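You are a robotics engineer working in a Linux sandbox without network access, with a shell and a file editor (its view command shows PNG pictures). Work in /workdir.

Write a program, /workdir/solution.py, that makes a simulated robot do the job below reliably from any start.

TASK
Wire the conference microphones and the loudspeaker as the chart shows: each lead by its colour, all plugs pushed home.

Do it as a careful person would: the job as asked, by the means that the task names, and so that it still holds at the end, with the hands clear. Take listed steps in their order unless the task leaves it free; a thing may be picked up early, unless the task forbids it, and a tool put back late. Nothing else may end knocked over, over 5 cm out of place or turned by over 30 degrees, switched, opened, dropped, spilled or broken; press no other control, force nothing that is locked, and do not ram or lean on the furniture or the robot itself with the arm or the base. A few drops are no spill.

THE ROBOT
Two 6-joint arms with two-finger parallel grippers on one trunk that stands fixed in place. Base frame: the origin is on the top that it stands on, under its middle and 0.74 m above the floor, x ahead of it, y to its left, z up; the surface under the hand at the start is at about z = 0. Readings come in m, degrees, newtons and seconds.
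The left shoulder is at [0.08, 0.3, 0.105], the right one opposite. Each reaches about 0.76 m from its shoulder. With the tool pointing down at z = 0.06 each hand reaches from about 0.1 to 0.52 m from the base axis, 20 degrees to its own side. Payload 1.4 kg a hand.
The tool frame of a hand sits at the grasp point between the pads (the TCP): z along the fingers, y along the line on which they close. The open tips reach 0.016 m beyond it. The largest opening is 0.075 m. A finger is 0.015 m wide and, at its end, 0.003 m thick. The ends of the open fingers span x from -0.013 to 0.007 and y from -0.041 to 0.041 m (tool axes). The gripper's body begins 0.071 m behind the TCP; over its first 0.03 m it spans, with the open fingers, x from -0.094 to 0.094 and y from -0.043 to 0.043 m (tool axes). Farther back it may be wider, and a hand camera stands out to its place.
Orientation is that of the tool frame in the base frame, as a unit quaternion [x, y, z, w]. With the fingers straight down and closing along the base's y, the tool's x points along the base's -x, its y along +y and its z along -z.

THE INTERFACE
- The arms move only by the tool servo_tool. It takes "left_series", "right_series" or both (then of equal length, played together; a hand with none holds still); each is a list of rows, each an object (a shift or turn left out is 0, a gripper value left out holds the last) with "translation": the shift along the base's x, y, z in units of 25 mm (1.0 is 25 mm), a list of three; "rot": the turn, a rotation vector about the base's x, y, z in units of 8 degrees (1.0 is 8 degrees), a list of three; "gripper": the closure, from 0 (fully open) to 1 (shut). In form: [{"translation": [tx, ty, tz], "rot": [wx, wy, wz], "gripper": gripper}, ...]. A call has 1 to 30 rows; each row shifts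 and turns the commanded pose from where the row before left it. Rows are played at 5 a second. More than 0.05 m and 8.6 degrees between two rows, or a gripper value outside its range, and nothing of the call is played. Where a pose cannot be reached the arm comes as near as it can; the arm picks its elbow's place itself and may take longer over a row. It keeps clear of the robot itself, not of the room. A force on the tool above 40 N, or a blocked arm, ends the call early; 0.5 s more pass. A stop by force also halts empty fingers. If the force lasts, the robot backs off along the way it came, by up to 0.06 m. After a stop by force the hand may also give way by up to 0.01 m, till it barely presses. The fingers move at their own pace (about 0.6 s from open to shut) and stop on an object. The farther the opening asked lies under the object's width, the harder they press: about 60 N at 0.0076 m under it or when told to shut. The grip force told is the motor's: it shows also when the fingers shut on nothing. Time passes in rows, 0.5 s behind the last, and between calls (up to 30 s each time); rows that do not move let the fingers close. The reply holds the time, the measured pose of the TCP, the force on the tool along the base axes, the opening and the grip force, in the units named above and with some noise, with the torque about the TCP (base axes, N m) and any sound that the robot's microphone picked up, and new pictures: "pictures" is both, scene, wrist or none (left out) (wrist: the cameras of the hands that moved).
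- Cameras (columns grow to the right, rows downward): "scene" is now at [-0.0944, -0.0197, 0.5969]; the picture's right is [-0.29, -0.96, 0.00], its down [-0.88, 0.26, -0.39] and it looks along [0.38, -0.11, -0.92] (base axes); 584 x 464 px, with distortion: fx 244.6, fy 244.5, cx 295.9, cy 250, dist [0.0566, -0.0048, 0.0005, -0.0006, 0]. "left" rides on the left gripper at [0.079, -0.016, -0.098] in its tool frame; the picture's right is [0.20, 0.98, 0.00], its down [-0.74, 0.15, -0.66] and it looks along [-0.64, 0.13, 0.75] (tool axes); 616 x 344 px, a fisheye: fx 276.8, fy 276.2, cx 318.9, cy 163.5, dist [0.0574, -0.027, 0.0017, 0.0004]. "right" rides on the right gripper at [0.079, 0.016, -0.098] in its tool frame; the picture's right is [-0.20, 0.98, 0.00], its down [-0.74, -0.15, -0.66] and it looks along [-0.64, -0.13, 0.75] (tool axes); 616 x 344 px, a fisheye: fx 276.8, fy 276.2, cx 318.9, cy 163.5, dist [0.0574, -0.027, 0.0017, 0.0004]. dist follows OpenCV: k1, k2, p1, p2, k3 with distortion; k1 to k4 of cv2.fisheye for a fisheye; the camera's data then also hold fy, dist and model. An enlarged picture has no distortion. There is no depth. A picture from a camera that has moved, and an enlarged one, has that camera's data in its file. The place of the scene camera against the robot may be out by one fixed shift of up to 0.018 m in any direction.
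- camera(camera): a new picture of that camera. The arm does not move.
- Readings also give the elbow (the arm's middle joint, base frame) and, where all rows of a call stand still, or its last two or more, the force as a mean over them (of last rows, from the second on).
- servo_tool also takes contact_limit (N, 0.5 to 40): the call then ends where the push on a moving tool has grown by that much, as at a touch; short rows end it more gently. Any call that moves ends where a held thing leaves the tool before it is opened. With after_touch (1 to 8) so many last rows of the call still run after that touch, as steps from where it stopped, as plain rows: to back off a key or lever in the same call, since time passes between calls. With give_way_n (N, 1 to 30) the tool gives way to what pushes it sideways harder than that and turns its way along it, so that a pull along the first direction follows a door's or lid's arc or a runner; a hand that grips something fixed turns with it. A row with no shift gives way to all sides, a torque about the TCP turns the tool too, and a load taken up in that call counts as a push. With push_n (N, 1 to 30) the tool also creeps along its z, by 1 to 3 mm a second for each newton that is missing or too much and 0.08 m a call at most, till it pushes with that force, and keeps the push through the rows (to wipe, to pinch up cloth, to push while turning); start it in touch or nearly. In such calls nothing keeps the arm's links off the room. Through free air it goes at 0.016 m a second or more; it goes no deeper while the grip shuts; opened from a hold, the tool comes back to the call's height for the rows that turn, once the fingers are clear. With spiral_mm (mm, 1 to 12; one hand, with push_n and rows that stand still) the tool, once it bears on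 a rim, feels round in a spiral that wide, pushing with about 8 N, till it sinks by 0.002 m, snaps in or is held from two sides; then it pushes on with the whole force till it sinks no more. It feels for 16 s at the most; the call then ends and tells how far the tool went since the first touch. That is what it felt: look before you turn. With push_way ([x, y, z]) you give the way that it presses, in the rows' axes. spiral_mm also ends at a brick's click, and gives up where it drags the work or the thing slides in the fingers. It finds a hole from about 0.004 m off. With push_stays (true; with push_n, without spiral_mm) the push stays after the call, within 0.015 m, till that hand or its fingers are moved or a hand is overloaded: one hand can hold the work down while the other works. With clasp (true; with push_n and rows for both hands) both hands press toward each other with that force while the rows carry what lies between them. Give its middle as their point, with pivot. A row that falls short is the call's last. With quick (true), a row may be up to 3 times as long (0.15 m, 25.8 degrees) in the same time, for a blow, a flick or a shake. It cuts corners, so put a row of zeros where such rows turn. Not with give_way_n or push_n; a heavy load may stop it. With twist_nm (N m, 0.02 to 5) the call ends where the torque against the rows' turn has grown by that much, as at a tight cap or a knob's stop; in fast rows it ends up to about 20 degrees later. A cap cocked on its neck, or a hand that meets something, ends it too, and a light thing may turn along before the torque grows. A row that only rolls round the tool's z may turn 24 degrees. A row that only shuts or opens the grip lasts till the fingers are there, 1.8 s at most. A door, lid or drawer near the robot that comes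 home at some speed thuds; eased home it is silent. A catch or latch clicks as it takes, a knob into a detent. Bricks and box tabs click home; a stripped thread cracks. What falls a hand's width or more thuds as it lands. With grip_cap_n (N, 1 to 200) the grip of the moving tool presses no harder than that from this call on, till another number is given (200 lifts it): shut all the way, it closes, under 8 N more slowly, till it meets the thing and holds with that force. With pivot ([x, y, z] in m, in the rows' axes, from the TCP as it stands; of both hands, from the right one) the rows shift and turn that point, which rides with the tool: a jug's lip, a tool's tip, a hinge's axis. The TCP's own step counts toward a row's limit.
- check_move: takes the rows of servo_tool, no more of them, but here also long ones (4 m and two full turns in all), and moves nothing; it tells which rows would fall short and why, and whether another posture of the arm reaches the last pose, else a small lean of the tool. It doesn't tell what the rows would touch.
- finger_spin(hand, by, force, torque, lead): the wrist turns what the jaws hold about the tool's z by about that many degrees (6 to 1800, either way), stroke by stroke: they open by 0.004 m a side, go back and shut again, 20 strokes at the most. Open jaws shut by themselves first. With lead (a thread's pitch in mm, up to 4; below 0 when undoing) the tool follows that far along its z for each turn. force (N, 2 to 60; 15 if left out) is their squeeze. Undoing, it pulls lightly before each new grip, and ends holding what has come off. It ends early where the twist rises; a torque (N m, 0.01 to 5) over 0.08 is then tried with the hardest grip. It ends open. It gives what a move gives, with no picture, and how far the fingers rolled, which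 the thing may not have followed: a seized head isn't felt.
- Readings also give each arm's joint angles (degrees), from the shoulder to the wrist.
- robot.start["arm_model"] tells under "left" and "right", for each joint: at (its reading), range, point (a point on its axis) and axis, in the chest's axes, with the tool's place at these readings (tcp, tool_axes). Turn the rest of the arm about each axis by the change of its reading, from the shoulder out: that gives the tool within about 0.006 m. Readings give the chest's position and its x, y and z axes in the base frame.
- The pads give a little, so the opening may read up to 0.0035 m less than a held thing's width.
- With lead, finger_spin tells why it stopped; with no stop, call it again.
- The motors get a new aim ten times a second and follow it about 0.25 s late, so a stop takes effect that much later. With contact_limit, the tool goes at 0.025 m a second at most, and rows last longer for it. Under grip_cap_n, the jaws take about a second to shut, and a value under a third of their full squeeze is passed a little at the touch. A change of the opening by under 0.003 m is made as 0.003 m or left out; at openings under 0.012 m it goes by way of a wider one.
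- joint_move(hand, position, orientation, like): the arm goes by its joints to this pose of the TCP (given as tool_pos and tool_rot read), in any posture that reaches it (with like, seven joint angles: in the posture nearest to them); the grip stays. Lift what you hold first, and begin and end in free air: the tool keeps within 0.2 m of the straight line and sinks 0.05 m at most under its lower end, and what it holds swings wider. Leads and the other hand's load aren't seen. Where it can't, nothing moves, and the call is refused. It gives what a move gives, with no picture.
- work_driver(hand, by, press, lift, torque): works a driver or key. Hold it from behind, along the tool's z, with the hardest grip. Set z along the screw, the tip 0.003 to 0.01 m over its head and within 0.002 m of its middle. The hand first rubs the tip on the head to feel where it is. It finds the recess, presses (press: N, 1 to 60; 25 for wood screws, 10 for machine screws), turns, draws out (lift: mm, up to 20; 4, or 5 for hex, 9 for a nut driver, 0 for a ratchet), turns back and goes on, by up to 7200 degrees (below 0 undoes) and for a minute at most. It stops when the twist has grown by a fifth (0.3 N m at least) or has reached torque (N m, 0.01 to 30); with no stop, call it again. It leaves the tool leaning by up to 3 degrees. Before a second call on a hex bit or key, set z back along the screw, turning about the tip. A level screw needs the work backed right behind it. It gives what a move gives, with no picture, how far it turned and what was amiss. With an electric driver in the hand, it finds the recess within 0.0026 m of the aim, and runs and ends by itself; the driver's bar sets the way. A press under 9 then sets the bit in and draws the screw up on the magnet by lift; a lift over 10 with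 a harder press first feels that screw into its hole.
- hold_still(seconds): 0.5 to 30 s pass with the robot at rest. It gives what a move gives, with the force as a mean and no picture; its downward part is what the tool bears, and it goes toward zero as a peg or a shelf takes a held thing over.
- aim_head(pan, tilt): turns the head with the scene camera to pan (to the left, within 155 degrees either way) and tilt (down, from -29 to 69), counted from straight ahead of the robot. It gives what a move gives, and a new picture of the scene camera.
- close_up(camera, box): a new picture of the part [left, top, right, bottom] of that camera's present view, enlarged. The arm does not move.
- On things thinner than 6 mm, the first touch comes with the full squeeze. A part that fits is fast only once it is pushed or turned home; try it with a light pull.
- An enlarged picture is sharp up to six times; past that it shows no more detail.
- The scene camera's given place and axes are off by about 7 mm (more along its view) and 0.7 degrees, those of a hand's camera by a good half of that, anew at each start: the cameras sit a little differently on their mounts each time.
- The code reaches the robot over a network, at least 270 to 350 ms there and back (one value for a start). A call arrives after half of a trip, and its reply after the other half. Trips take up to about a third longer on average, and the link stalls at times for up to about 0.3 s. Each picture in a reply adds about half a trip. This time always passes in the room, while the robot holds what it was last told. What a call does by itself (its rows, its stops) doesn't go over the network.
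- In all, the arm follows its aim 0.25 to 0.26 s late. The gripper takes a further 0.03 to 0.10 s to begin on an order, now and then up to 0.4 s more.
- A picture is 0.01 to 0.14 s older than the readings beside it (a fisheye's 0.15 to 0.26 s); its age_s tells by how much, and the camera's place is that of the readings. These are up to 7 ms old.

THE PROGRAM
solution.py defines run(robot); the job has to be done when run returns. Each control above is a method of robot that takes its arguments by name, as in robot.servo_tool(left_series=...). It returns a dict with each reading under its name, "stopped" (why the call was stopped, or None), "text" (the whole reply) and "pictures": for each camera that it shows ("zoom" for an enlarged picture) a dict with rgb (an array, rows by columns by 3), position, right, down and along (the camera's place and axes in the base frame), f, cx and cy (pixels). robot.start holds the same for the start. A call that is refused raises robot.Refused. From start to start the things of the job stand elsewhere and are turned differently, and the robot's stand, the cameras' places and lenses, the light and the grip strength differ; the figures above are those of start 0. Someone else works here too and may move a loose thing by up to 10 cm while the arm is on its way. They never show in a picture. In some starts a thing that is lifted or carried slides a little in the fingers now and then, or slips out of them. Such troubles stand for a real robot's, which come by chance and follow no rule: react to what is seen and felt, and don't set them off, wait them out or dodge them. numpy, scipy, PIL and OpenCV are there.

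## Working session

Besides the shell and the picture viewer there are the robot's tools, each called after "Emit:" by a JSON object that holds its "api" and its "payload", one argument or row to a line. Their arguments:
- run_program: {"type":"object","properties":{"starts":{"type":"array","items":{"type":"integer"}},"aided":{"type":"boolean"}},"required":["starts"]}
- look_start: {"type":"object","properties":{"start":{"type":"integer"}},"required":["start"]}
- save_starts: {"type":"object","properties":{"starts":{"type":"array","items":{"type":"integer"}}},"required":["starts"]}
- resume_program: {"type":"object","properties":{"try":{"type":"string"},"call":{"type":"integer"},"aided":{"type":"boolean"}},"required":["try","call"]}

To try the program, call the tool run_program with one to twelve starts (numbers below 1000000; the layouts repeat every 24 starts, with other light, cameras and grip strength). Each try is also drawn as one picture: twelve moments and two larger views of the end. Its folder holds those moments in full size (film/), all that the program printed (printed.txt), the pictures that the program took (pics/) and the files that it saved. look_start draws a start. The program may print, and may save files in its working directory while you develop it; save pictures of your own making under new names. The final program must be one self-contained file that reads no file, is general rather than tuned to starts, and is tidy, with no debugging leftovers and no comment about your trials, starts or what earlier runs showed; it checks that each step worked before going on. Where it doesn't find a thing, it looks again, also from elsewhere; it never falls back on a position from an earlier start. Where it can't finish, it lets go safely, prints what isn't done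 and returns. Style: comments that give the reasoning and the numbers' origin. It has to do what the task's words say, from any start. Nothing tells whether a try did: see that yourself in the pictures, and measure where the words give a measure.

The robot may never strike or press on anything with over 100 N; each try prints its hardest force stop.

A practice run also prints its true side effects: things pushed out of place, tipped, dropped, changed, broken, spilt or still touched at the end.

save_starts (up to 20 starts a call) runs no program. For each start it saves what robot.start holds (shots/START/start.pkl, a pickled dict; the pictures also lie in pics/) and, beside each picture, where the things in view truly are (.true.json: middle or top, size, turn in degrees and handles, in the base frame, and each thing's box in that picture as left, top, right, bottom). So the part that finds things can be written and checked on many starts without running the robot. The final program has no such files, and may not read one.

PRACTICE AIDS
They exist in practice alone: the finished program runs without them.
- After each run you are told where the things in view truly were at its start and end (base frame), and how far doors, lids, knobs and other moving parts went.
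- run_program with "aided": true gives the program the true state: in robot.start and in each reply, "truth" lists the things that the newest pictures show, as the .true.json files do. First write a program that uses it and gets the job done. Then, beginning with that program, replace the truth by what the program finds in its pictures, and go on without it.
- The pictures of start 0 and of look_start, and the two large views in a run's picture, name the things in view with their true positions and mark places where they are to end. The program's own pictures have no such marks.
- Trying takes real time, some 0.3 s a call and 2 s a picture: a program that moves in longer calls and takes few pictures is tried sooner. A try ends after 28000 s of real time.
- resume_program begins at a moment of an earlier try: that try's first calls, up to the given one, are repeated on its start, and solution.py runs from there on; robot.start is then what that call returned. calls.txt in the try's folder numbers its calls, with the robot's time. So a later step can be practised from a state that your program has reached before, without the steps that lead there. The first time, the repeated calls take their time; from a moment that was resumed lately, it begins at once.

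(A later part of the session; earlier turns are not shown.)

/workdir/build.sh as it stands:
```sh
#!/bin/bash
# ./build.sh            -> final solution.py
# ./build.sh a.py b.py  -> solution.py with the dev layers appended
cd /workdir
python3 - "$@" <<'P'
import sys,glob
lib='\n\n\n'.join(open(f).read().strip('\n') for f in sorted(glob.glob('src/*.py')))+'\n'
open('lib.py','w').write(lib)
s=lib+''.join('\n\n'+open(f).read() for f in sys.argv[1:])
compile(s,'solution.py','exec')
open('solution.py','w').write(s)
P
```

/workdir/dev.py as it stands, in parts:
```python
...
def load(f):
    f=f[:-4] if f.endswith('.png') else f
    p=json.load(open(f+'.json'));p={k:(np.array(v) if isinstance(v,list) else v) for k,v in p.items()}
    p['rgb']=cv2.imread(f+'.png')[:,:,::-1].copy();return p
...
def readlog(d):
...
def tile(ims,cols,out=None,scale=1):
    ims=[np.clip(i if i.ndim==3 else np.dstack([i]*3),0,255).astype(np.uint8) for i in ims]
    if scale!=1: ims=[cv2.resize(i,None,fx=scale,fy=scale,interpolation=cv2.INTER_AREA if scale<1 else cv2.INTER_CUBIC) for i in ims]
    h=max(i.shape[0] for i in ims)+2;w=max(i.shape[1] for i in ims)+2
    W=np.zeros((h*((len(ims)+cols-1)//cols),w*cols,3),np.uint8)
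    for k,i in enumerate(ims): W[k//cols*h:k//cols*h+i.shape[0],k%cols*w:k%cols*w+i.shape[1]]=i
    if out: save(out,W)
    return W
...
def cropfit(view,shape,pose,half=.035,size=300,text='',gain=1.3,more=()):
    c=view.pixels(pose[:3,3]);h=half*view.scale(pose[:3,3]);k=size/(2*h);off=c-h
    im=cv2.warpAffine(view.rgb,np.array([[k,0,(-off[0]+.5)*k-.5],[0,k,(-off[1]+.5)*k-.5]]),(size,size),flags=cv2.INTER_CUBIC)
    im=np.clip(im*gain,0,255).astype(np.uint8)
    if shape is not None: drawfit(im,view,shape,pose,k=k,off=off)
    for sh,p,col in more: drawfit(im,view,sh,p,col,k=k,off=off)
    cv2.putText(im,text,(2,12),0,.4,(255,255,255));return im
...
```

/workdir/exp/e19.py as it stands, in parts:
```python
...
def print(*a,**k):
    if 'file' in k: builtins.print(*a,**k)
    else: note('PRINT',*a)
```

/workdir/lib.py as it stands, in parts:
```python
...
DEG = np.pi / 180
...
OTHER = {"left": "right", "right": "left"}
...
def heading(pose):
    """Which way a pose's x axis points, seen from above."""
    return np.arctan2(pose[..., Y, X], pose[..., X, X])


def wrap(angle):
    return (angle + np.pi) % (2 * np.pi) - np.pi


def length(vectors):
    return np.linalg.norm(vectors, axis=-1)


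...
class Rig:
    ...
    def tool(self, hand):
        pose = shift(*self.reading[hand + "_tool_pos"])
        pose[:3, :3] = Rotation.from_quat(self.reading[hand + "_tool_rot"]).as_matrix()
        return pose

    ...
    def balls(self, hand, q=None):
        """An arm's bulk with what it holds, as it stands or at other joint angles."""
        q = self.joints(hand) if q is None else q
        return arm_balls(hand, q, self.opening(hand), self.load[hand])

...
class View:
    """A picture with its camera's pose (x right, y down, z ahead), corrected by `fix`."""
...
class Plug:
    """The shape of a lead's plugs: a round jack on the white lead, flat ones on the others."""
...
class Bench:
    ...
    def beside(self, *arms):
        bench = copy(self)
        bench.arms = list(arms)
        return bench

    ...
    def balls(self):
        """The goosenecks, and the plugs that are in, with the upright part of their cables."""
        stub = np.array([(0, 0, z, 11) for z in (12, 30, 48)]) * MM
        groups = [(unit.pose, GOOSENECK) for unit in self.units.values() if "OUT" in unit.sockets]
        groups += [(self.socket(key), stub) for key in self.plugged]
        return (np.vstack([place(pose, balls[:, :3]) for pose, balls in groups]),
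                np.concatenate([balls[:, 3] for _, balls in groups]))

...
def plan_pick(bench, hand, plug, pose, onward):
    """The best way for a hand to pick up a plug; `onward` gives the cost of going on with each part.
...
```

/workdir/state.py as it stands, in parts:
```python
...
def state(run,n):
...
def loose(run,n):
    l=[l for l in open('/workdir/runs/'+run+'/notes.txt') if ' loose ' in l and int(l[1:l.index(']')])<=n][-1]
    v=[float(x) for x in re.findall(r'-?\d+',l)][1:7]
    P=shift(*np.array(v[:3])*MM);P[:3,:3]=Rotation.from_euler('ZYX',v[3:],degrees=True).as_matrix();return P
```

```bash
cd /workdir && cat exp/dbg.py exp/e19.py exp/lim.py exp/e20.py nn.sh; cat ci.py; cat hf.py
```

```text
import pickle,time
np.set_printoptions(precision=1,suppress=True,linewidth=200)
LOG=[]
_logf=None
def dump(e):
    global _logf
    if _logf is None: _logf=open('log.pkl','wb')
    pickle.dump(e,_logf);_logf.flush()
def note(*a):
    with open('notes.txt','a') as f: print('[%d]'%len(LOG),*a,file=f)
_call=Rig.call
def _c(s,control,**k):
    r=_call(s,control,**k)
    e=dict(name=control,k=k,told={h:q.copy() for h,q in s.told.items()},r={a:b for a,b in s.reading.items() if a!='pictures'},pics=list(r['pictures']),mount=dict(s.mount),truth=r.get('truth'))
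    LOG.append(control);e['n']=len(LOG);dump(e)
    known=('t','left_','right_','chest','head','stopped','text','pictures','truth')
    ex={a:b for a,b in r.items() if not (a in known or a.startswith(known[1:5]) or 'joints allow' in a or 'stops so far' in a)}
    if control=='servo_tool' and (ex or r['stopped']): note('EXTRA',r['stopped'],ex)
    return r
Rig.call=_c
_follow=Rig.follow
def _f(s,paths,*a,**k):
    q0={h:s.joints(h) for h in paths};lag=dict(s.lag)
    if len(paths)>1: note('travel_together',len(paths['left']),'rows')
    try: _follow(s,paths,*a,**k)
    finally:
        for hand,path in paths.items(): dump(dict(name='follow',n=len(LOG),hand=hand,q0=q0[hand],path=path,q1=s.joints(hand),lag=lag[hand]))
Rig.follow=_f
import os,sys
_NP=[0]
def _draw(view,shape,pose,text,covers=(),half=.04,size=300):
    c=view.pixels(pose[:3,3]);h=half*view.scale(pose[:3,3])
    if isinstance(shape,(Unit,Chart)) or h>view.size[0]/2: c=view.size/2;h=view.size[0]/2
    k=size/(2*h);off=c-h
    im=cv2.warpAffine(cv2.GaussianBlur(view.rgb,(0,0),max(.3,.3/k)),np.array([[k,0,(-off[0]+.5)*k-.5],[0,k,(-off[1]+.5)*k-.5]]),(size,size))
    im=np.clip(im*1.25,0,255).astype(np.uint8)
    P,n,_=shape.outline(view,pose);H=hidden(view,place(pose,P),covers)
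    for p,hh in zip((view.pixels(place(pose,P))-off+.5)*k-.5,H):
        x,y=int(round(p[0])),int(round(p[1]))
        if 0<=x<size and 0<=y<size: im[y,x]=(255,0,255) if hh else (0,255,0)
    cv2.putText(im,text,(2,12),0,.45,(255,255,255))
    os.makedirs('f',exist_ok=True);_NP[0]+=1
    cv2.imwrite('fit_%03d_%d.jpg'%(len(LOG),_NP[0]),im[:,:,::-1],[cv2.IMWRITE_JPEG_QUALITY,95,cv2.IMWRITE_JPEG_SAMPLING_FACTOR,cv2.IMWRITE_JPEG_SAMPLING_FACTOR_444])
U6=np.repeat([MM,DEG],3)
_locate=locate
def locate(view,shape,guesses,doubt,reach,covers=(),*a,**k):
    f=_locate(view,shape,guesses,doubt,reach,covers,*a,**k)
    dump(dict(name='locate',n=len(LOG),shape=getattr(shape,'colour',None) or getattr(shape,'name','CHART'),guesses=guesses,doubt=doubt,reach=reach,covers=covers,cam=view.pose,pose=f.pose,support=f.support,by=sys._getframe(1).f_code.co_name))
    if view.eye[0]>0:
        _draw(view,shape,f.pose,'%d %.2f'%(len(LOG),f.support),covers)
        note('  fit %.2f'%f.support,to_vector(inverse(guesses[0])@f.pose)/U6)
    return f
def wrapm(cls,name,show=False):
    fn=getattr(cls,name)
    def w(s,*a,**k):
        note(name,*[x for x in a if isinstance(x,(str,tuple))],'t=%.0f'%s.rig.reading['t'])
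        r=fn(s,*a,**k)
        if show: note('  ->',r)
        return r
    setattr(cls,name,w)
def checkpoint(job,**extra):
    d=lambda o:{k:v for k,v in o.__dict__.items() if k not in('rig','bench','robot','units','hands','lookout','plug')}
    st=dict(rig=d(job.rig),units={n:u.pose for n,u in job.bench.units.items()},bench=d(job.bench),job=d(job),hands=d(job.hands),lookout=d(job.lookout),plug=job.hands.plug and job.hands.plug.colour,extra=extra)
    pickle.dump(st,open('ck%d.pkl'%len(LOG),'wb'));note('CHECKPOINT')
def restore(robot,file):
    st=pickle.load(open(file,'rb'));job=Job.__new__(Job);job.rig=Rig.__new__(Rig);job.rig.__dict__.update(st['rig']);job.rig.robot=robot
    job.bench=Bench();job.bench.__dict__.update(st['bench']);job.__dict__.update(st['job'])
    job.hands=Hands(job.rig,job.bench);job.lookout=Lookout(job.rig,job.bench);job.hands.__dict__.update(st['hands']);job.lookout.__dict__.update(st['lookout'])
    job.hands.plug=st['plug'] and Plug(st['plug'])
    for n,p in st['units'].items(): job.bench.units[n].pose=p
    LOG.extend([0]*int(file.split('ck')[-1][:-4]))
    return job,st['extra']
for _n in ('pass_to','let_go','lay_down','lay_out'): wrapm(Hands,_n)
_pick=Hands.pick
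def _pk(s,pick,plan):
    g=pick.grasp;note('pick',pick.hand,pick.part,'cost %.1f lean %d'%(pick.cost,round(np.arctan2(g[0,2],-g[0,0])/DEG)),'t=%.0f'%s.rig.reading['t']);return _pick(s,pick,plan)
Hands.pick=_pk
def eul(p): return '%s(%d,%d,%d)'%(np.round(p[:3,3]*1e3).astype(int),*Rotation.from_matrix(p[:3,:3]).as_euler('ZYX',degrees=True))
_take=Hands.take
def _t(s,hand,pose,part):
    h0=inverse(s.rig.tool(hand))@pose
    try: _take(s,hand,pose,part)
    finally: note('take',hand,part,'%.1f'%(s.rig.opening(hand)*1e3),h0[:3,3]*1e3,'lean %.0f'%(np.arctan2(h0[2,0],-h0[0,0])/DEG))
Hands.take=_t
_las=Plugging.look
def _l(s,*a,**k):
    r=_las(s,*a,**k)
    P=inverse(s.unit.pose)@s.rig.tool(s.hand)@s.hands.held[s.hand]
    note('   tip',r,'axis',P[:2,0]/DEG,'yaw %.1f'%(np.arctan2(P[1,1],P[0,1])/DEG));return r
Plugging.look=_l
_ih=Plugging.is_home
def _ihh(s):
    r=_ih(s);note('HOME' if r else 'NOT HOME',s.key,'t=%.0f'%s.rig.reading['t']);return r
Plugging.is_home=_ihh
wrapm(Plugging,'run')
_press=Rig.press
def _p(s,hand,point,force,like):
    _press(s,hand,point,force,like);note('   press %.0f'%force,s.reading.get(hand+'_force'),'z %.1f'%(s.tool(hand)[2,3]*1e3))
Rig.press=_p
_connect=Lead.connect
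LIMIT=[1e9]
class Enough(Exception): pass
_li=Lead.__init__
def _lii(s,job,colour):
    JOB[:]=[job];checkpoint(job);note('CONNECT',colour,'t=%.0f'%job.rig.reading['t'])
    if job.rig.reading['t']>LIMIT[0]: raise Enough()
    _li(s,job,colour)
Lead.__init__=_lii
def _cn(s):
    try: _connect(s)
    except Setback as e:
        note('SETBACK',str(e)[:110]);shot(s,s.front,'setback');raise
Lead.connect=_cn
_ffe=Lead.fetch_far_end
def _ff(s,w):
    try: _ffe(s,w)
    except Setback as e:
        note('SETBACK far',str(e)[:110]);shot(s,s.front,'setback');raise
Lead.fetch_far_end=_ff
def shot(job,p,name,r=.3):
    v=job.lookout.view(p+[0,0,.05],r);cv2.imwrite('%s_%03d.jpg'%(name,len(LOG)),v.rgb[:,:,::-1].astype(np.uint8))
_lp=Lookout.loose_plugs
def _lpp(s,*a,**k):
    r=_lp(s,*a,**k);note('loose',*[eul(p) for p in r]);return r
Lookout.loose_plugs=_lpp
_rv=Lookout.review
def _rvv(s,unit):
    P=unit.pose.copy();n=set(s.bench.plugged);_rv(s,unit);d,a=gap(P,unit.pose)
    if d==0 or d>.006 or a>3*DEG or n!=set(s.bench.plugged): note('REVIEW',unit.name,'%.0f mm %.0f deg'%(d*1e3,a/DEG),n-set(s.bench.plugged))
Lookout.review=_rvv
_work=Job.work
def _wk(s):
    try: _work(s)
    except Enough: pass
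    finally:
        note('END',len(s.bench.plugged),'t=%.0f'%s.rig.reading['t']);shot(s,s.bench.row[:3,3],'end',.36)
Job.work=_wk
JOB=[]
_pr=Plugging.run
def _prr(s,side):
    if JOB: checkpoint(JOB[0],hand=s.hand,key=s.key,side=side)
    _pr(s,side)
Plugging.run=_prr
_persist=persist
def persist(step,*a,**k):
    def st(*a):
        try: return step(*a)
        except Setback as e:
            if step.__name__ not in ('_ff',): note('RETRY',step.__name__,str(e)[:90])
            raise
    return _persist(st,*a,**k)
import builtins
def print(*a,**k):
    if 'file' in k: builtins.print(*a,**k)
    else: note('PRINT',*a)
LIMIT[0]=1300
# one lead only, chosen by the start's numbers; extra head pictures
LIMIT[0]=100
_rk=Job.rank
def _rank(s,c):
    k=int(abs(s.rig.robot.start['left_tool_pos'][0])*1e4)%4
    return (c!=COLOURS[k],)+_rk(s,c)
Job.rank=_rank
for a in "${@:2}"; do IFS=: read s a b <<< "$a"; echo -n "== $s: "; awk -F'[][]' -v a=$a -v b=$b '$2>=a && $2<=b' runs/$1_start$s/notes.txt | grep -v -e ' fit ' -e CHECKP | sed -E 's/ +/ /g; s/^\[[0-9]+\] press ([0-9]+) \[[^]]*\] z /p\1:/; s/ yaw.*//; s/\[ /[/g; s/EXTRA stopped in row [0-9]+ \([a-z ]+\): the//' | cut -c1-60 | tr '\n' ' '; echo; done
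# per look in close_in: plug pose in tool frame + tool z + force
import sys,lib,numpy as np;np.set_printoptions(precision=1,suppress=True)
from dev import *
from lib import *
d=glob.glob('/workdir/runs/'+sys.argv[1])[0];a,b=int(sys.argv[2]),int(sys.argv[3])
L=readlog(d);cu=None;last={}
for e in L:
    if not a<=e['n']<=b: continue
    if e['name']=='close_up': cu=e
    if e['name']=='follow':
        h=e['hand'];G=tool_pose(h,e['path'][-1]);T=tool_pose(h,e['q1'])
        print(e['n'],'move miss',(T-G)[:3,3]*1e3,'%.1fdeg'%(gap(T,G)[1]/DEG),'tcp',T[:3,3]*1e3,'pitch %.0f'%(np.arccos(-T[2,2])/DEG))
    if e['name']=='locate' and cu and cu['k']['camera']!='scene':
        h=cu['k']['camera'];T=toolof(cu,h);P=inverse(T)@e['pose']
        print(e['n'],'   fit %.2f'%e['support'],P[:3,3]*1e3,'ax',P[:3,0]*100,'z %.1f'%(e['pose'][2,3]*1e3),'dip %.0f'%(-np.arcsin(e['pose'][2,0])/DEG),'F',cu['r'][h+'_force'])
# hf.py RUN start:call ... head-camera fits of loose plugs
import sys
from dev import *
ims=[];C={}
for a in sys.argv[2:]:
    s,n=a.split(':')
    if s not in C: C[s]=locates(f'{sys.argv[1]}_start{s}/')
    E=[e for e in C[s] if e['camera']=='scene' and e['shape'].islower() and e['n']<=int(n)];E=[e for e in E if e['n']==E[-1]['n']]
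    for e in sorted(E,key=lambda e:-e['support'])[:2]:
        ims.append(cropfit(viewof(e),shapeof(e),e['pose'],.05,250,'%s:%d %.2f d%.0f'%(s,e['n'],e['support'],-np.degrees(np.arcsin(e['pose'][2,0])))))
tile(ims,6,'v/a.png')
```

```bash
cd /workdir && cat lays.py state.py dev.py; cat src/60_bench.py
```

```text
# lays.py RUN start:call(of lay_out)... : last pass picture, picture before lay-out, head picture after, next hand picture
import sys
from dev import *
ims=[];C={};S=250
for a in sys.argv[2:]:
    s,n=a.split(':');n=int(n);d=f'/workdir/runs/{sys.argv[1]}_start{s}'
    if d not in C: C[d]=[e for e in readlog(d) if e['name']=='close_up']
    E=[e for e in C[d] if e['n']<=n and e['k']['camera']!='scene'];h=E[-1]['k']['camera'];A=[e for e in C[d] if e['n']>n]
    for e in [E[-4],E[-2],E[-1],A[0],[e for e in A if e['k']['camera']==h][0]]:
        im=np.clip(cv2.resize(load(e['file'])['rgb'],(S,S),interpolation=cv2.INTER_AREA)*1.3,0,255).astype(np.uint8);cv2.putText(im,'%s:%d'%(s,e['n']),(5,15),0,.5,(0,255,0),1);ims.append(im)
tile(ims,5,'v/a.png')
"""offline state of a run at a call"""
from dev import *
from lib import *
import lib,re
def state(run,n):
    d='/workdir/runs/'+run
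    ck=max((f for f in glob.glob(d+'/ck*.pkl') if int(f.split('ck')[-1][:-4])<=n),key=lambda f:int(f.split('ck')[-1][:-4]))
    st=pickle.load(open(ck,'rb'));b=Bench();b.__dict__.update(st['bench'])
    for k,p in st['units'].items(): b.units[k].pose=p
    L=[e for e in readlog(d) if e['n']<=n];e=[e for e in L if 'r' in e][-1]
    rig=Rig.__new__(Rig);rig.__dict__.update(st['rig']);rig.reading=e['r'];rig.told=e['told']
    if not len(b.clutter): b.clutter=np.array([[5,5,0.]])
    return b,rig,L
def loose(run,n):
    l=[l for l in open('/workdir/runs/'+run+'/notes.txt') if ' loose ' in l and int(l[1:l.index(']')])<=n][-1]
    v=[float(x) for x in re.findall(r'-?\d+',l)][1:7]
    P=shift(*np.array(v[:3])*MM);P[:3,:3]=Rotation.from_euler('ZYX',v[3:],degrees=True).as_matrix();return P
import json,numpy as np,cv2,glob
def load(f):
    f=f[:-4] if f.endswith('.png') else f
    p=json.load(open(f+'.json'));p={k:(np.array(v) if isinstance(v,list) else v) for k,v in p.items()}
    p['rgb']=cv2.imread(f+'.png')[:,:,::-1].copy();return p
def proj(p,P):
    d=np.asarray(P)-p['position'];z=d@p['along']
    return np.stack([p['cx']+p['f']*(d@p['right'])/z,p['cy']+p['f']*(d@p['down'])/z],-1)
def rect(p,x0,x1,y0,y1,z,res):
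    X,Y=np.meshgrid(np.arange(x1,x0,-res),np.arange(y1,y0,-res),indexing='ij')
    uv=proj(p,np.stack([X,Y,0*X+z],-1)).astype(np.float32)
    return cv2.remap(p['rgb'],uv[...,0],uv[...,1],cv2.INTER_CUBIC)
def save(f,im): cv2.imwrite(f,im[:,:,::-1] if im.ndim==3 else im)
def last(k=1): return sorted(glob.glob('/workdir/runs/*'))[-k]
def plot(series,w=420,h=260,title='',dots=False):
    """series: list of (x,y)"""
    im=np.full((h,w,3),255,np.uint8);X=np.concatenate([np.ravel(s[0]) for s in series]);Y=np.concatenate([np.ravel(s[1]) for s in series])
    x0,x1,y0,y1=X.min(),X.max()+1e-9,Y.min(),Y.max()+1e-9
    C=[(200,0,0),(0,0,220),(0,150,0),(200,130,0),(150,0,150),(0,150,150)]
    for k,(x,y) in enumerate(series):
        P=np.stack([40+(np.array(x)-x0)/(x1-x0)*(w-50),h-20-(np.array(y)-y0)/(y1-y0)*(h-35)],1).astype(np.int32)
        if not dots: cv2.polylines(im,[P],False,C[k%6],1,cv2.LINE_AA)
        for p in P: cv2.circle(im,tuple(map(int,p)),1,C[k%6],-1)
    for t,p in ((f'{y1:.3g}',(0,20)),(f'{y0:.3g}',(0,h-20)),(f'{x0:.3g}',(35,h-5)),(f'{x1:.3g}',(w-45,h-5)),(title,(w//2-30,12))): cv2.putText(im,t,p,0,.4,(0,0,0))
    return im
import pickle,os
def readlog(d):
    out=[]
    with open(d+'/log.pkl','rb') as f:
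        while True:
            try: out.append(pickle.load(f))
            except EOFError: break
    zs=sorted(glob.glob(d+'/pics/*_zoom.png'),key=lambda f:int(os.path.basename(f).split('_')[0]))
    es=[e for e in out if e['name']=='close_up']
    for e,z in zip(es,zs[len(zs)-len(es):] if len(zs)>=len(es) else zs): e['file']=z
    return out
def toolof(e,h):
    from scipy.spatial.transform import Rotation
    T=np.eye(4);T[:3,3]=e['r'][h+'_tool_pos'];T[:3,:3]=Rotation.from_quat(e['r'][h+'_tool_rot']).as_matrix();return T
def tile(ims,cols,out=None,scale=1):
    ims=[np.clip(i if i.ndim==3 else np.dstack([i]*3),0,255).astype(np.uint8) for i in ims]
    if scale!=1: ims=[cv2.resize(i,None,fx=scale,fy=scale,interpolation=cv2.INTER_AREA if scale<1 else cv2.INTER_CUBIC) for i in ims]
    h=max(i.shape[0] for i in ims)+2;w=max(i.shape[1] for i in ims)+2
    W=np.zeros((h*((len(ims)+cols-1)//cols),w*cols,3),np.uint8)
    for k,i in enumerate(ims): W[k//cols*h:k//cols*h+i.shape[0],k%cols*w:k%cols*w+i.shape[1]]=i
    if out: save(out,W)
    return W
np.set_printoptions(precision=1,suppress=True,linewidth=200)
def drawfit(im,view,shape,pose,col=(0,255,0),k=1,off=(0,0)):
    import lib
    P,n,_=shape.outline(view,pose)
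    for p in (view.pixels(lib.place(pose,P))-off+.5)*k-.5:
        x,y=int(round(p[0])),int(round(p[1]))
        if 0<=x<im.shape[1] and 0<=y<im.shape[0]: im[y,x]=col
def cropfit(view,shape,pose,half=.035,size=300,text='',gain=1.3,more=()):
    c=view.pixels(pose[:3,3]);h=half*view.scale(pose[:3,3]);k=size/(2*h);off=c-h
    im=cv2.warpAffine(view.rgb,np.array([[k,0,(-off[0]+.5)*k-.5],[0,k,(-off[1]+.5)*k-.5]]),(size,size),flags=cv2.INTER_CUBIC)
    im=np.clip(im*gain,0,255).astype(np.uint8)
    if shape is not None: drawfit(im,view,shape,pose,k=k,off=off)
    for sh,p,col in more: drawfit(im,view,sh,p,col,k=k,off=off)
    cv2.putText(im,text,(2,12),0,.4,(255,255,255));return im
def locates(run):
    import lib
    d='/workdir/runs/'+run[:-1] if run.endswith('/') else glob.glob('/workdir/runs/'+run+'*')[0];f=None;out=[]
    for e in readlog(d):
        if e['name']=='close_up': f=e
        if e['name']=='locate' and 'file' in f:
            e['file']=f['file'];e['camera']=f['k']['camera'];e['call']=f;e['run']=d;out.append(e)
    return out
def viewof(e):
    import lib
    p=load(e['file']);return lib.View(p,e['cam']@np.linalg.inv(lib.View(p).pose))
def shapeof(e):
    import lib
    return lib.Plug(e['shape']) if e['shape'].islower() else lib.make_units()[e['shape']]
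U6=np.repeat([1e-3,np.pi/180],3)
# ------------------------------------------------------------------------------------------------
# What stands on the table, and ways for the arms between it
# ------------------------------------------------------------------------------------------------

# In a unit's frame: a microphone's gooseneck with its head, as balls, and the loudspeaker's tower.
GOOSENECK = np.array([(77, 0, z, 7) for z in range(5, 120, 16)]
                     + [(72, 0, 135, 7), (66, 0, 152, 7), (56, 0, 178, 16)]) * MM
TOWER = np.array([(32, -52, 0), (92, 52, 110)]) * MM
MAST = np.array([(-0.15, -0.04, 0), (0.01, 0.04, 0.7)])  # carries the head; in the base frame


def box(pose, corners):
    """The middle and the half sizes of a box between two corners."""
    low, high = np.asarray(corners)
    return pose @ shift(*(low + high) / 2), (high - low) / 2


class Bench:
    """The things that the arms have to keep clear of."""

    def __init__(self):
        self.units = make_units()
        self.head_fix = np.eye(4)  # the head camera's error, as far as it is known
        self.row = None  # a frame on the table under the middle of the units, x toward the chart
        self.plugged = {}  # (unit, socket) -> colour
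        self.clutter = np.zeros((0, 3))  # points on the leads that lie about
        self.arms = []  # the balls of arms that stand in the way
        self.whim = 0  # chance in the plans' costs, so that a way that has failed is not tried for ever

    def vary(self):
        self.whim = min(self.whim + 1, 4)

    def beside(self, *arms):
        bench = copy(self)
        bench.arms = list(arms)
        return bench

    def socket(self, key):
        return self.units[key[0]].socket(key[1])

    def mark_row(self):
        spots = np.array([unit.pose[:3, 3] for unit in self.units.values()])
        along = np.linalg.svd(spots - spots.mean(0))[2][0]
        along *= np.sign(along @ sum(unit.pose[:3, Y] for unit in self.units.values()))
        self.row = shift(*spots.mean(0)[:2]) @ turn(Z, np.arctan2(-along[X], along[Y]))

    def correct(self, error):
        """Shift all that the head camera has shown, and will show."""
        self.head_fix = shift(*error) @ self.head_fix
        for unit in self.units.values():
            unit.pose = shift(*error) @ unit.pose

    def casings(self):
        return [box(unit.pose, [(UNIT_FRONT, -unit.width / 2, -UNIT_HEIGHT),
                                (UNIT_BACK, unit.width / 2, 0)]) for unit in self.units.values()]

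    def boxes(self):
        chart = box(self.row @ CHART_FOOT, [(0, -0.24, 0), (0.1, 0.25, 0.32)])
        wall = box(self.row, [(0.30, -2, 0), (1, 2, 2)])
        return self.casings() + [box(self.units["SPEAKER"].pose, TOWER), chart, wall,
                                 box(np.eye(4), MAST)]

    def balls(self):
        """The goosenecks, and the plugs that are in, with the upright part of their cables."""
        stub = np.array([(0, 0, z, 11) for z in (12, 30, 48)]) * MM
        groups = [(unit.pose, GOOSENECK) for unit in self.units.values() if "OUT" in unit.sockets]
        groups += [(self.socket(key), stub) for key in self.plugged]
        return (np.vstack([place(pose, balls[:, :3]) for pose, balls in groups]),
                np.concatenate([balls[:, 3] for _, balls in groups]))

    def clearance(self, balls, table=True):
        """The narrowest gap between an arm's balls and the table with all that stands on it."""
        centres, radii = balls
        gaps = table * [centres[..., Z]] + [box_distance(centres, *each) for each in self.boxes()]
        return np.min([(np.min(gaps, 0) - radii).min(-1), ball_clearance(balls, self.balls())]
                      + [ball_clearance(balls, arm) - 0.02 for arm in self.arms], 0)


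def rest_joints(yaw=0.0, out=0.22, height=0.33, pitch=50 * DEG):
    """An arm folded up over its base: above all on the table, and out of the head camera's way."""
    return joints_for("left", shift(*ARM_BASE["left"][:2]) @ turn(Z, yaw) @ shift(out, 0, height)
                      @ turn(Y, np.pi - pitch))


def plan_route(start, goal, room, pace):
    """A path for some arms along which `room` (their joint angles -> metres to spare) stays ample.

    It is the shortest way through some random postures between the two ends and the folded arms;
    a leg is only checked once a shortest way would use it.
    """
    ends = np.array([start, goal])
    end_room = room(ends)
    for wanted, count in ((0.03, 120), (0.02, 200), (0.008, 300)):
        def free(q):  # near an end that has little room, less will have to do
            away = tool_distance(q[:, None], ends).mean(-1)
            return room(q) > np.minimum((end_room - 4 * MM + 0.1 * away).min(1), wanted)

        mix = RANDOM.dirichlet([0.6, 0.6, 0.35], count * len(start) ** 2)
        nodes = np.tensordot(mix, np.broadcast_arrays(start, goal, rest_joints()), 1)
        nodes[..., 0] = mix[:, :2] @ ends[..., 0] / mix[:, :2].sum(1, keepdims=True)
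        nodes += RANDOM.normal(size=nodes.shape) * RANDOM.uniform(0, 20 * DEG, (len(mix), 1, 1))
        nodes = np.vstack([ends, nodes[free(nodes) & (joint_room(nodes).min(-1) > 2 * DEG)][:count]])
        levers = [0.4, 0.4, 0.35, 0.25, 0.2, 0.08]  # of the joints, in metres
        weighted = (nodes * levers).reshape(len(nodes), -1)
        legs = length(weighted[:, None] - weighted) + 0.01
        for _ in range(count):
            before = dijkstra(legs, indices=1, return_predecessors=True)[1]
            if before[0] < 0:
                break
            path, node = [], 0
            while node != 1:
                a, b = nodes[node], nodes[before[node]]
                if not free(joint_line(a, b, 0.012, 3 * DEG)).all():
                    legs[node, before[node]] = legs[before[node], node] = 0
                    break
                path.append(joint_line(a, b, pace))
                node = before[node]
            else:
                return np.vstack(path)
    raise Setback("there is no free way for the arm")
```

```bash
cd /workdir && ./build.sh exp/dbg.py exp/e19.py exp/lim.py && cat > t50.py <<'EOF'
# for each lay-out: where B lies relative to the worker, costs with/without worker
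import sys,re
from state import *
for d in sorted(glob.glob('/workdir/runs/'+sys.argv[1]+'*')):
    run=os.path.basename(d);lines=[l for l in open(d+'/notes.txt')];col=None;w=None
    for i,l in enumerate(lines):
        m=re.match(r'\[(\d+)\] (.*)',l)
        if not m: continue
        n,t=int(m[1]),m[2]
        if t.startswith('CONNECT'): col=t.split()[1]
        if t.startswith('lay_out'): w=t.split()[1]
        if t.startswith('loose') and w:
            if t.strip()=='loose': print(run[9:],n,col,'none');w=None;continue
            b,rig,L=state(run,n);P=loose(run,n);h=OTHER[w];T=rig.tool(w)
            b.clutter=np.array([[5,5,0.]])
            c1=plan_pick(b.beside(rig.balls(w)),h,Plug(col),P,{'nose':0}).cost;c2=plan_pick(b,h,Plug(col),P,{'nose':0}).cost
            v=(P-T)[:2,3]
            print(run[9:],n,col[0],w[0],'W',T[:2,3]*1e3,'B',P[:3,3]*1e3,'d %.0f'%(length(v)*1e3),'head %.0f rel %.0f dip %.0f'%(heading(P)/DEG,wrap(heading(P)-np.arctan2(v[1],v[0]))/DEG,-np.arcsin(P[2,0])/DEG),'c %.1f %.1f'%(c1,c2))
            w=None
EOF
python3 t50.py 037
```

```text
120 77 r l W [234.7 512.1] B [240. 265.   7.] d 247 head -125 rel -36 dip -2 c 0.6 0.6
120 187 b r W [ 249.7 -243.5] B [206.  30.   7.] d 277 head 93 rel -6 dip -0 c 0.0 0.0
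120 314 w l W [252.7 250.2] B [236.  23.   7.] d 228 head -120 rel -26 dip 5 c 0.0 0.0
120 541 w l W [258.8 245.8] B [264. 114.   7.] d 132 head -154 rel -66 dip 0 c 2.6 0.0
121 76 r l W [250.3 249.9] B [175.   2.   7.] d 259 head -124 rel -17 dip 3 c 1.1 1.1
121 292 w l W [261.8 241.6] B [218.  -1.   7.] d 247 head -108 rel -8 dip 3 c 1.2 0.9
121 423 y r W [ 250.1 -247.4] B [ 253. -120.    7.] d 127 head 98 rel 9 dip 2 c 4.8 1.1
122 79 r l W [260.2 243. ] B [171.  36.   7.] d 225 head -151 rel -38 dip -2 c inf inf
122 86 r l W [282.3 441.7] B [226. 213.   7.] d 236 head -139 rel -35 dip -2 c 0.0 0.0
122 213 b r W [ 263.1 -247.7] B [207.  54.   8.] d 307 head 103 rel 2 dip 1 c 1.9 1.8
122 325 w l W [282.1 451.8] B [249. 250.   7.] d 204 head -138 rel -39 dip 0 c 0.6 0.0
122 445 y r W [ 251.  -246.5] B [197.   3.   7.] d 255 head 124 rel 22 dip -2 c 0.6 0.6
123 70 r r W [ 249.6 -248.6] B [238. -79.   8.] d 170 head 96 rel 2 dip 4 c 0.0 0.0
123 198 b r W [ 251.7 -248.5] B [ 256. -135.    7.] d 114 head 98 rel 10 dip 5 c inf 0.0
123 206 b r W [ 253.9 -249. ] B [ 265. -136.   11.] d 114 head 90 rel 6 dip 13 c inf inf
123 214 b r W [ 252.9 -253.7] B [ 268. -140.    7.] d 115 head 93 rel 11 dip 4 c 3.2 0.0
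123 222 b r W [ 273.7 -301.8] B [ 286. -196.    7.] d 107 head 95 rel 12 dip 5 c inf 0.0
123 230 b r W [ 247.4 -246.6] B [ 254. -133.    7.] d 114 head 98 rel 11 dip 3 c 6.6 0.0
123 294 blue none
123 302 blue none
123 310 blue none
123 318 blue none
123 326 blue none
123 416 w l W [269.9 244.8] B [231.  24.   7.] d 224 head -139 rel -39 dip 0 c 0.7 0.9
123 535 y r W [ 251.2 -247.1] B [291. -25.   7.] d 226 head 80 rel 0 dip 1 c 0.0 0.0
125 75 r l W [257.5 251.1] B [222. -26.   7.] d 279 head -98 rel -1 dip 1 c 0.0 0.0
125 212 b r W [ 249.4 -248. ] B [ 256. -125.    7.] d 123 head 98 rel 11 dip 4 c 4.8 0.0
125 373 w l W [263.9 243.6] B [267. -39.   7.] d 283 head -74 rel 15 dip 1 c 0.0 0.8
125 485 y r W [ 249.2 -248.1] B [201. -11.   7.] d 242 head 124 rel 23 dip -2 c 0.0 0.0
127 73 r l W [226.  232.6] B [186.  46.   7.] d 191 head -102 rel 0 dip 4 c 1.2 1.2
127 84 r l W [259.8 373.9] B [242. 136.  11.] d 239 head -96 rel -2 dip 15 c inf inf
127 92 r l W [276.4 378.6] B [262. 150.  11.] d 229 head -90 rel 4 dip 18 c inf inf
127 100 r l W [241.5 245.3] B [143.  58.   8.] d 212 head -118 rel -0 dip 3 c 0.0 0.0
127 119 r l W [265.  282.6] B [152. 104.   7.] d 211 head -131 rel -9 dip 0 c 3.7 3.7
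127 230 b r W [ 247.6 -237.5] B [191.  34.   7.] d 277 head 96 rel -6 dip -0 c 1.6 1.7
127 350 w l W [251.3 248. ] B [286. -38.   7.] d 288 head -81 rel 2 dip 5 c 0.0 0.0
127 470 y r W [ 262.2 -245.2] B [ 259. -115.    7.] d 130 head 101 rel 10 dip 3 c 2.7 0.0
128 74 r l W [256.5 262. ] B [253. 120.  11.] d 142 head -97 rel -6 dip 15 c inf inf
128 82 r l W [262.8 279.3] B [278. 162.   7.] d 118 head -105 rel -22 dip 5 c inf 0.0
128 90 r l W [270.9 289.8] B [257. 131.  11.] d 159 head -97 rel -2 dip 15 c inf inf
128 98 r l W [261.1 257.4] B [241. 120.   7.] d 139 head -110 rel -12 dip 5 c 2.8 0.0
128 226 b r W [ 250.5 -247. ] B [ 262. -129.    7.] d 119 head 97 rel 13 dip 4 c 8.2 2.2
128 420 w l W [251.6 246.5] B [232.  12.   7.] d 235 head -125 rel -30 dip 1 c 1.2 1.1
128 537 y r W [ 251.4 -245.8] B [191.  -3.   7.] d 250 head 124 rel 20 dip -1 c 0.7 0.5
129 75 r l W [267.6 252.3] B [214. -43.   7.] d 300 head -102 rel -2 dip 1 c 1.2 1.2
129 190 b r W [ 250.6 -250.3] B [218.  20.   7.] d 272 head 93 rel -4 dip -0 c 0.0 0.0
129 300 w l W [251.9 247.9] B [231.   7.   7.] d 242 head -124 rel -29 dip 2 c 0.0 0.0
129 414 y r W [ 251.5 -246.9] B [175.  -3.   7.] d 256 head 125 rel 18 dip -1 c 0.3 0.3
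131 80 r l W [244.4 245.1] B [188. -27.   7.] d 278 head -96 rel 6 dip 3 c 1.2 1.2
131 207 b r W [ 248.3 -247.2] B [175. -14.   7.] d 244 head 136 rel 29 dip -0 c 0.0 0.0
131 328 w l W [246.6 246.3] B [260. -19.   7.] d 266 head -104 rel -17 dip 2 c 0.0 0.0
131 436 y r W [ 252.4 -246.1] B [ 242. -137.   22.] d 110 head 104 rel 9 dip 49 c inf inf
131 444 y r W [ 252.5 -261.9] B [ 240. -138.   22.] d 125 head 98 rel 2 dip 47 c inf inf
131 452 y r W [ 249.6 -245.9] B [ 235. -125.   24.] d 122 head 96 rel -1 dip 47 c inf inf
131 460 y r W [ 243.5 -246.5] B [ 236. -122.   14.] d 125 head 96 rel 3 dip 41 c inf inf
131 468 y r W [ 246.8 -243.4] B [ 236. -106.    9.] d 138 head 92 rel -2 dip 27 c inf inf
131 516 y r W [ 247.7 -246.2] B [ 251. -105.   11.] d 141 head 84 rel -5 dip 6 c 5.4 4.2
131 524 y r W [ 253.3 -264.6] B [ 263. -134.   11.] d 131 head 83 rel -3 dip 7 c inf inf
131 532 y r W [ 261.7 -250.8] B [ 272. -117.   16.] d 134 head 81 rel -5 dip 6 c 3.1 1.4
131 557 y r W [ 260.2 -241.1] B [ 264. -110.   11.] d 131 head 83 rel -5 dip 12 c 4.6 5.3
135 73 r l W [278.5 304.9] B [278. 171.   7.] d 134 head -97 rel -7 dip 5 c 7.9 0.0
135 81 r l W [270.7 339.7] B [241. 163.   7.] d 179 head -110 rel -10 dip 5 c 0.1 0.0
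135 229 b r W [ 253.7 -239.5] B [201.  42.   7.] d 286 head 94 rel -7 dip -0 c 0.3 0.9
135 338 w l W [251.2 249.4] B [214.   1.   7.] d 251 head -122 rel -23 dip 5 c 1.2 1.2
135 454 y r W [ 260.3 -242.6] B [218. -65.   8.] d 183 head 119 rel 16 dip -2 c 0.0 0.0
140 81 y l W [529.1 341.3] B [333. 170.   7.] d 260 head -162 rel -23 dip -1 c 0.0 0.0
140 158 y l W [368.1 343.9] B [233. 195.   7.] d 201 head 178 rel -50 dip -0 c 7.4 3.3
140 174 y l W [432.2 290. ] B [233.  68.   7.] d 298 head -149 rel -17 dip 3 c 2.6 1.9
140 316 b l W [393.2 340.1] B [227. 171.   7.] d 237 head -164 rel -29 dip -4 c 1.1 1.1
140 411 r l W [423.4 348. ] B [229. 180.   7.] d 257 head -169 rel -30 dip -3 c 0.4 0.3
140 434 r l W [431.8 302.5] B [227. 133.   7.] d 266 head -167 rel -27 dip -4 c 1.2 1.2
140 560 w l W [418.9 352.2] B [379. 144.   7.] d 212 head -92 rel 9 dip 2 c inf inf
140 572 w l W [364.9 370.6] B [315. 166.   7.] d 211 head -91 rel 13 dip 3 c inf inf
143 78 y l W [614.3 357.3] B [393. 143.   7.] d 308 head -158 rel -22 dip -3 c 0.0 0.0
143 92 y l W [399.2 131.1] B [ 189. -105.    7.] d 316 head -132 rel -0 dip -1 c inf inf
143 100 y l W [482.9 420.8] B [288. 177.   7.] d 312 head -139 rel -10 dip -3 c 0.0 0.0
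143 111 y l W [470.  228.5] B [251. -27.   7.] d 337 head -145 rel -14 dip -3 c 2.0 2.0
143 122 y l W [541.  510.4] B [371. 276.   7.] d 290 head -148 rel -22 dip -2 c 2.9 2.9
```

```bash
cd /workdir && cat > t51.py <<'EOF'
# head picture at given calls, cropped between the worker and B
import sys
from dev import *
import lib
ims=[];C={}
for a in sys.argv[3:]:
    s,n=a.split(':');n=int(n);d=f'/workdir/runs/{sys.argv[1]}_start{s}'
    if d not in C: C[d]=[e for e in readlog(d) if e['name']=='close_up' and e['k']['camera']=='scene']
    e=[e for e in C[d] if e['n']<=n][-1];p=load(e['file']);v=lib.View(p)
    h=min(('left','right'),key=lambda h:e['r'][h+'_tool_pos'][2]);P=np.eye(4);P[:3,3]=e['r'][h+'_tool_pos'];P[1,3]+=.08*(1 if h=='right' else -1);P[2,3]=.04
    ims.append(cropfit(v,None,P,float(sys.argv[2]),330,a))
tile(ims,4,'v/a.png')
EOF
python3 t51.py 037 .14 123:200 125:212 127:470 128:226 131:438 120:541 121:423 128:76
```

```text
(no output)
```

View /workdir/v/a.png

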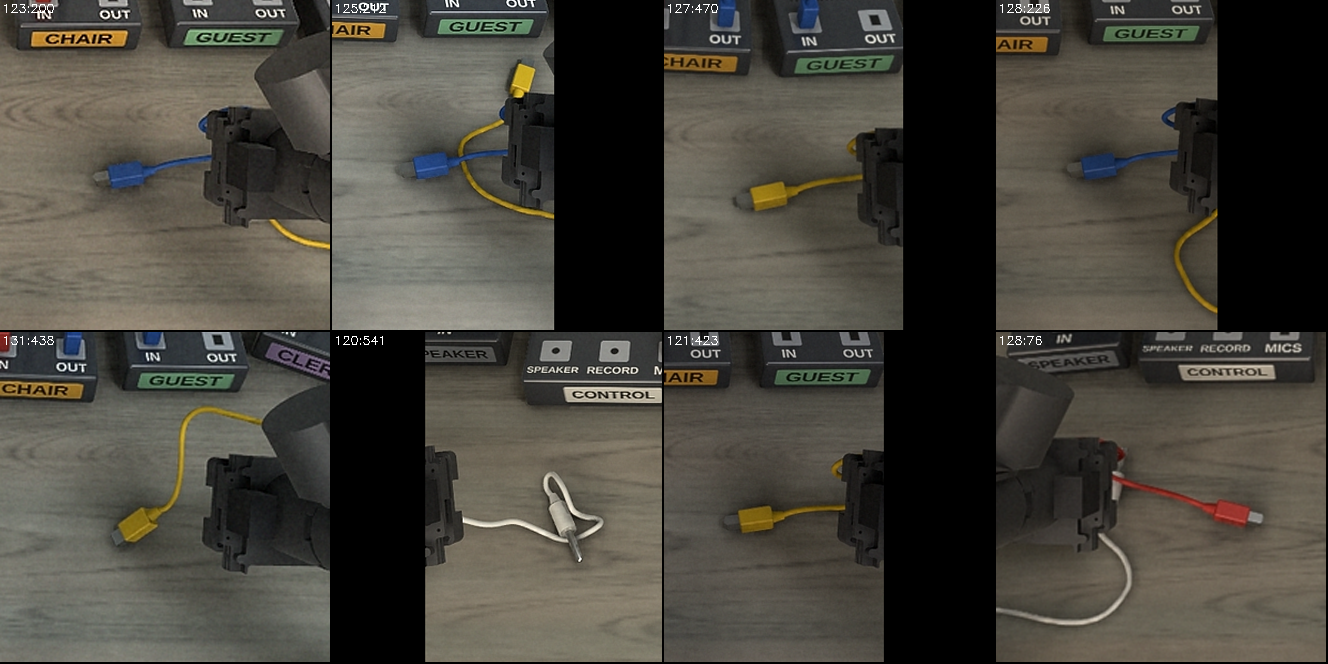

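```bash
cd /workdir && sed -n 1,75p src/10_arm.py
```

```text
# ------------------------------------------------------------------------------------------------
# The arms' geometry.  Lengths and joint ranges are those of robot.start["arm_model"], restated for
# six angles: base yaw, shoulder, elbow and wrist pitch, wrist sway, roll about the fingers.
# ------------------------------------------------------------------------------------------------

ARM_BASE = {"left": np.array([0.06, 0.3, 0.105]), "right": np.array([0.06, -0.3, 0.105])}
SHOULDER, UPPER_ARM, FOREARM, WRIST_LINK = 0.02, 0.264, 0.25224, 0.074
FOREARM_BEND = 13.76 * DEG
WRIST_TO_TOOL = turn(Y, np.pi) @ shift(0.044, 0, 0.1663)
JOINT_LOW = np.array([-148, -88, 20, -88, -88, -118]) * DEG  # the elbow is kept short of straight
JOINT_HIGH = np.array([148, 118, 175, 88, 88, 118]) * DEG


def links(hand, q):
    """The frames of the six links, each with its origin on its joint's axis, and of the tool."""
    q = np.moveaxis(q, -1, 0)
    steps = [shift(*ARM_BASE[hand]) @ turn(Z, q[0]),
             shift(x=SHOULDER) @ turn(Y, q[1]),
             shift(z=UPPER_ARM) @ turn(Y, q[2] - FOREARM_BEND),
             shift(z=FOREARM) @ turn(Y, q[3] + FOREARM_BEND - np.pi),
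             shift(z=-WRIST_LINK) @ turn(X, q[4]),
             turn(Z, q[5]),
             WRIST_TO_TOOL]
    return list(itertools.accumulate(steps, np.matmul))


def tool_pose(hand, q):
    return links(hand, q)[-1]


def joints_for(hand, tool):
    """The joint angles for a tool pose, elbow up.  Out of reach, the elbow comes out straight."""
    wrist = tool @ inverse(WRIST_TO_TOOL)
    x, y, z = np.moveaxis(wrist[..., :3, 3] - ARM_BASE[hand], -1, 0)
    yaw = np.arctan2(y, x)
    axes = turn(Z, -yaw) @ wrist
    pitch = np.arctan2(axes[..., X, Z], axes[..., Z, Z])
    sway = np.arcsin(np.clip(-axes[..., Y, Z], -1, 1))
    roll = np.arctan2(axes[..., Y, X], axes[..., Y, Y])
    out = np.hypot(x, y) - SHOULDER + WRIST_LINK * np.sin(pitch)
    up = z + WRIST_LINK * np.cos(pitch)
    cosine = (out ** 2 + up ** 2 - UPPER_ARM ** 2 - FOREARM ** 2) / (2 * UPPER_ARM * FOREARM)
    bend = np.arccos(np.clip(cosine, -1, 1))
    shoulder = np.arctan2(out, up) - np.arctan2(FOREARM * np.sin(bend),
                                                UPPER_ARM + FOREARM * np.cos(bend))
    elbow = bend + FOREARM_BEND
    return np.stack([yaw, shoulder, elbow, wrap(pitch + np.pi - shoulder - elbow), sway, roll], -1)


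def joint_room(q):
    """How far the nearest joint is from the end of its range."""
    return np.minimum(q - JOINT_LOW, JOINT_HIGH - q).min(-1)


def nearest_joints(hand, tool):
    """Joint angles for a tool pose; near the end of a joint's range the tool may have to lean."""
    low, high = JOINT_LOW + 2 * DEG, JOINT_HIGH - 2 * DEG
    result = least_squares(lambda q: to_vector(inverse(tool) @ tool_pose(hand, q))
                           / np.repeat([3 * MM, 15 * DEG], 3),
                           np.clip(joints_for(hand, tool), low, high), bounds=(low, high))
    if length(result.fun) > 1:
        raise Setback(f"the {hand} arm does not reach")
    return result.x


def jacobian(hand, q, point):
    """How a point that rides on the tool shifts (3 rows) and turns (3 rows) with each joint."""
    frames = np.array(links(hand, q)[:6])
    axes = frames[range(6), :3, [Z, Y, Y, Y, X, Z]]
    return np.hstack([np.cross(axes, point - frames[:, :3, 3]), axes]).T


# The arm's bulk as balls (x, y, z, radius in mm) by link: the hand from the robot's description,
# the rest as measured in the head camera's pictures.
ARM_BALLS = {
```

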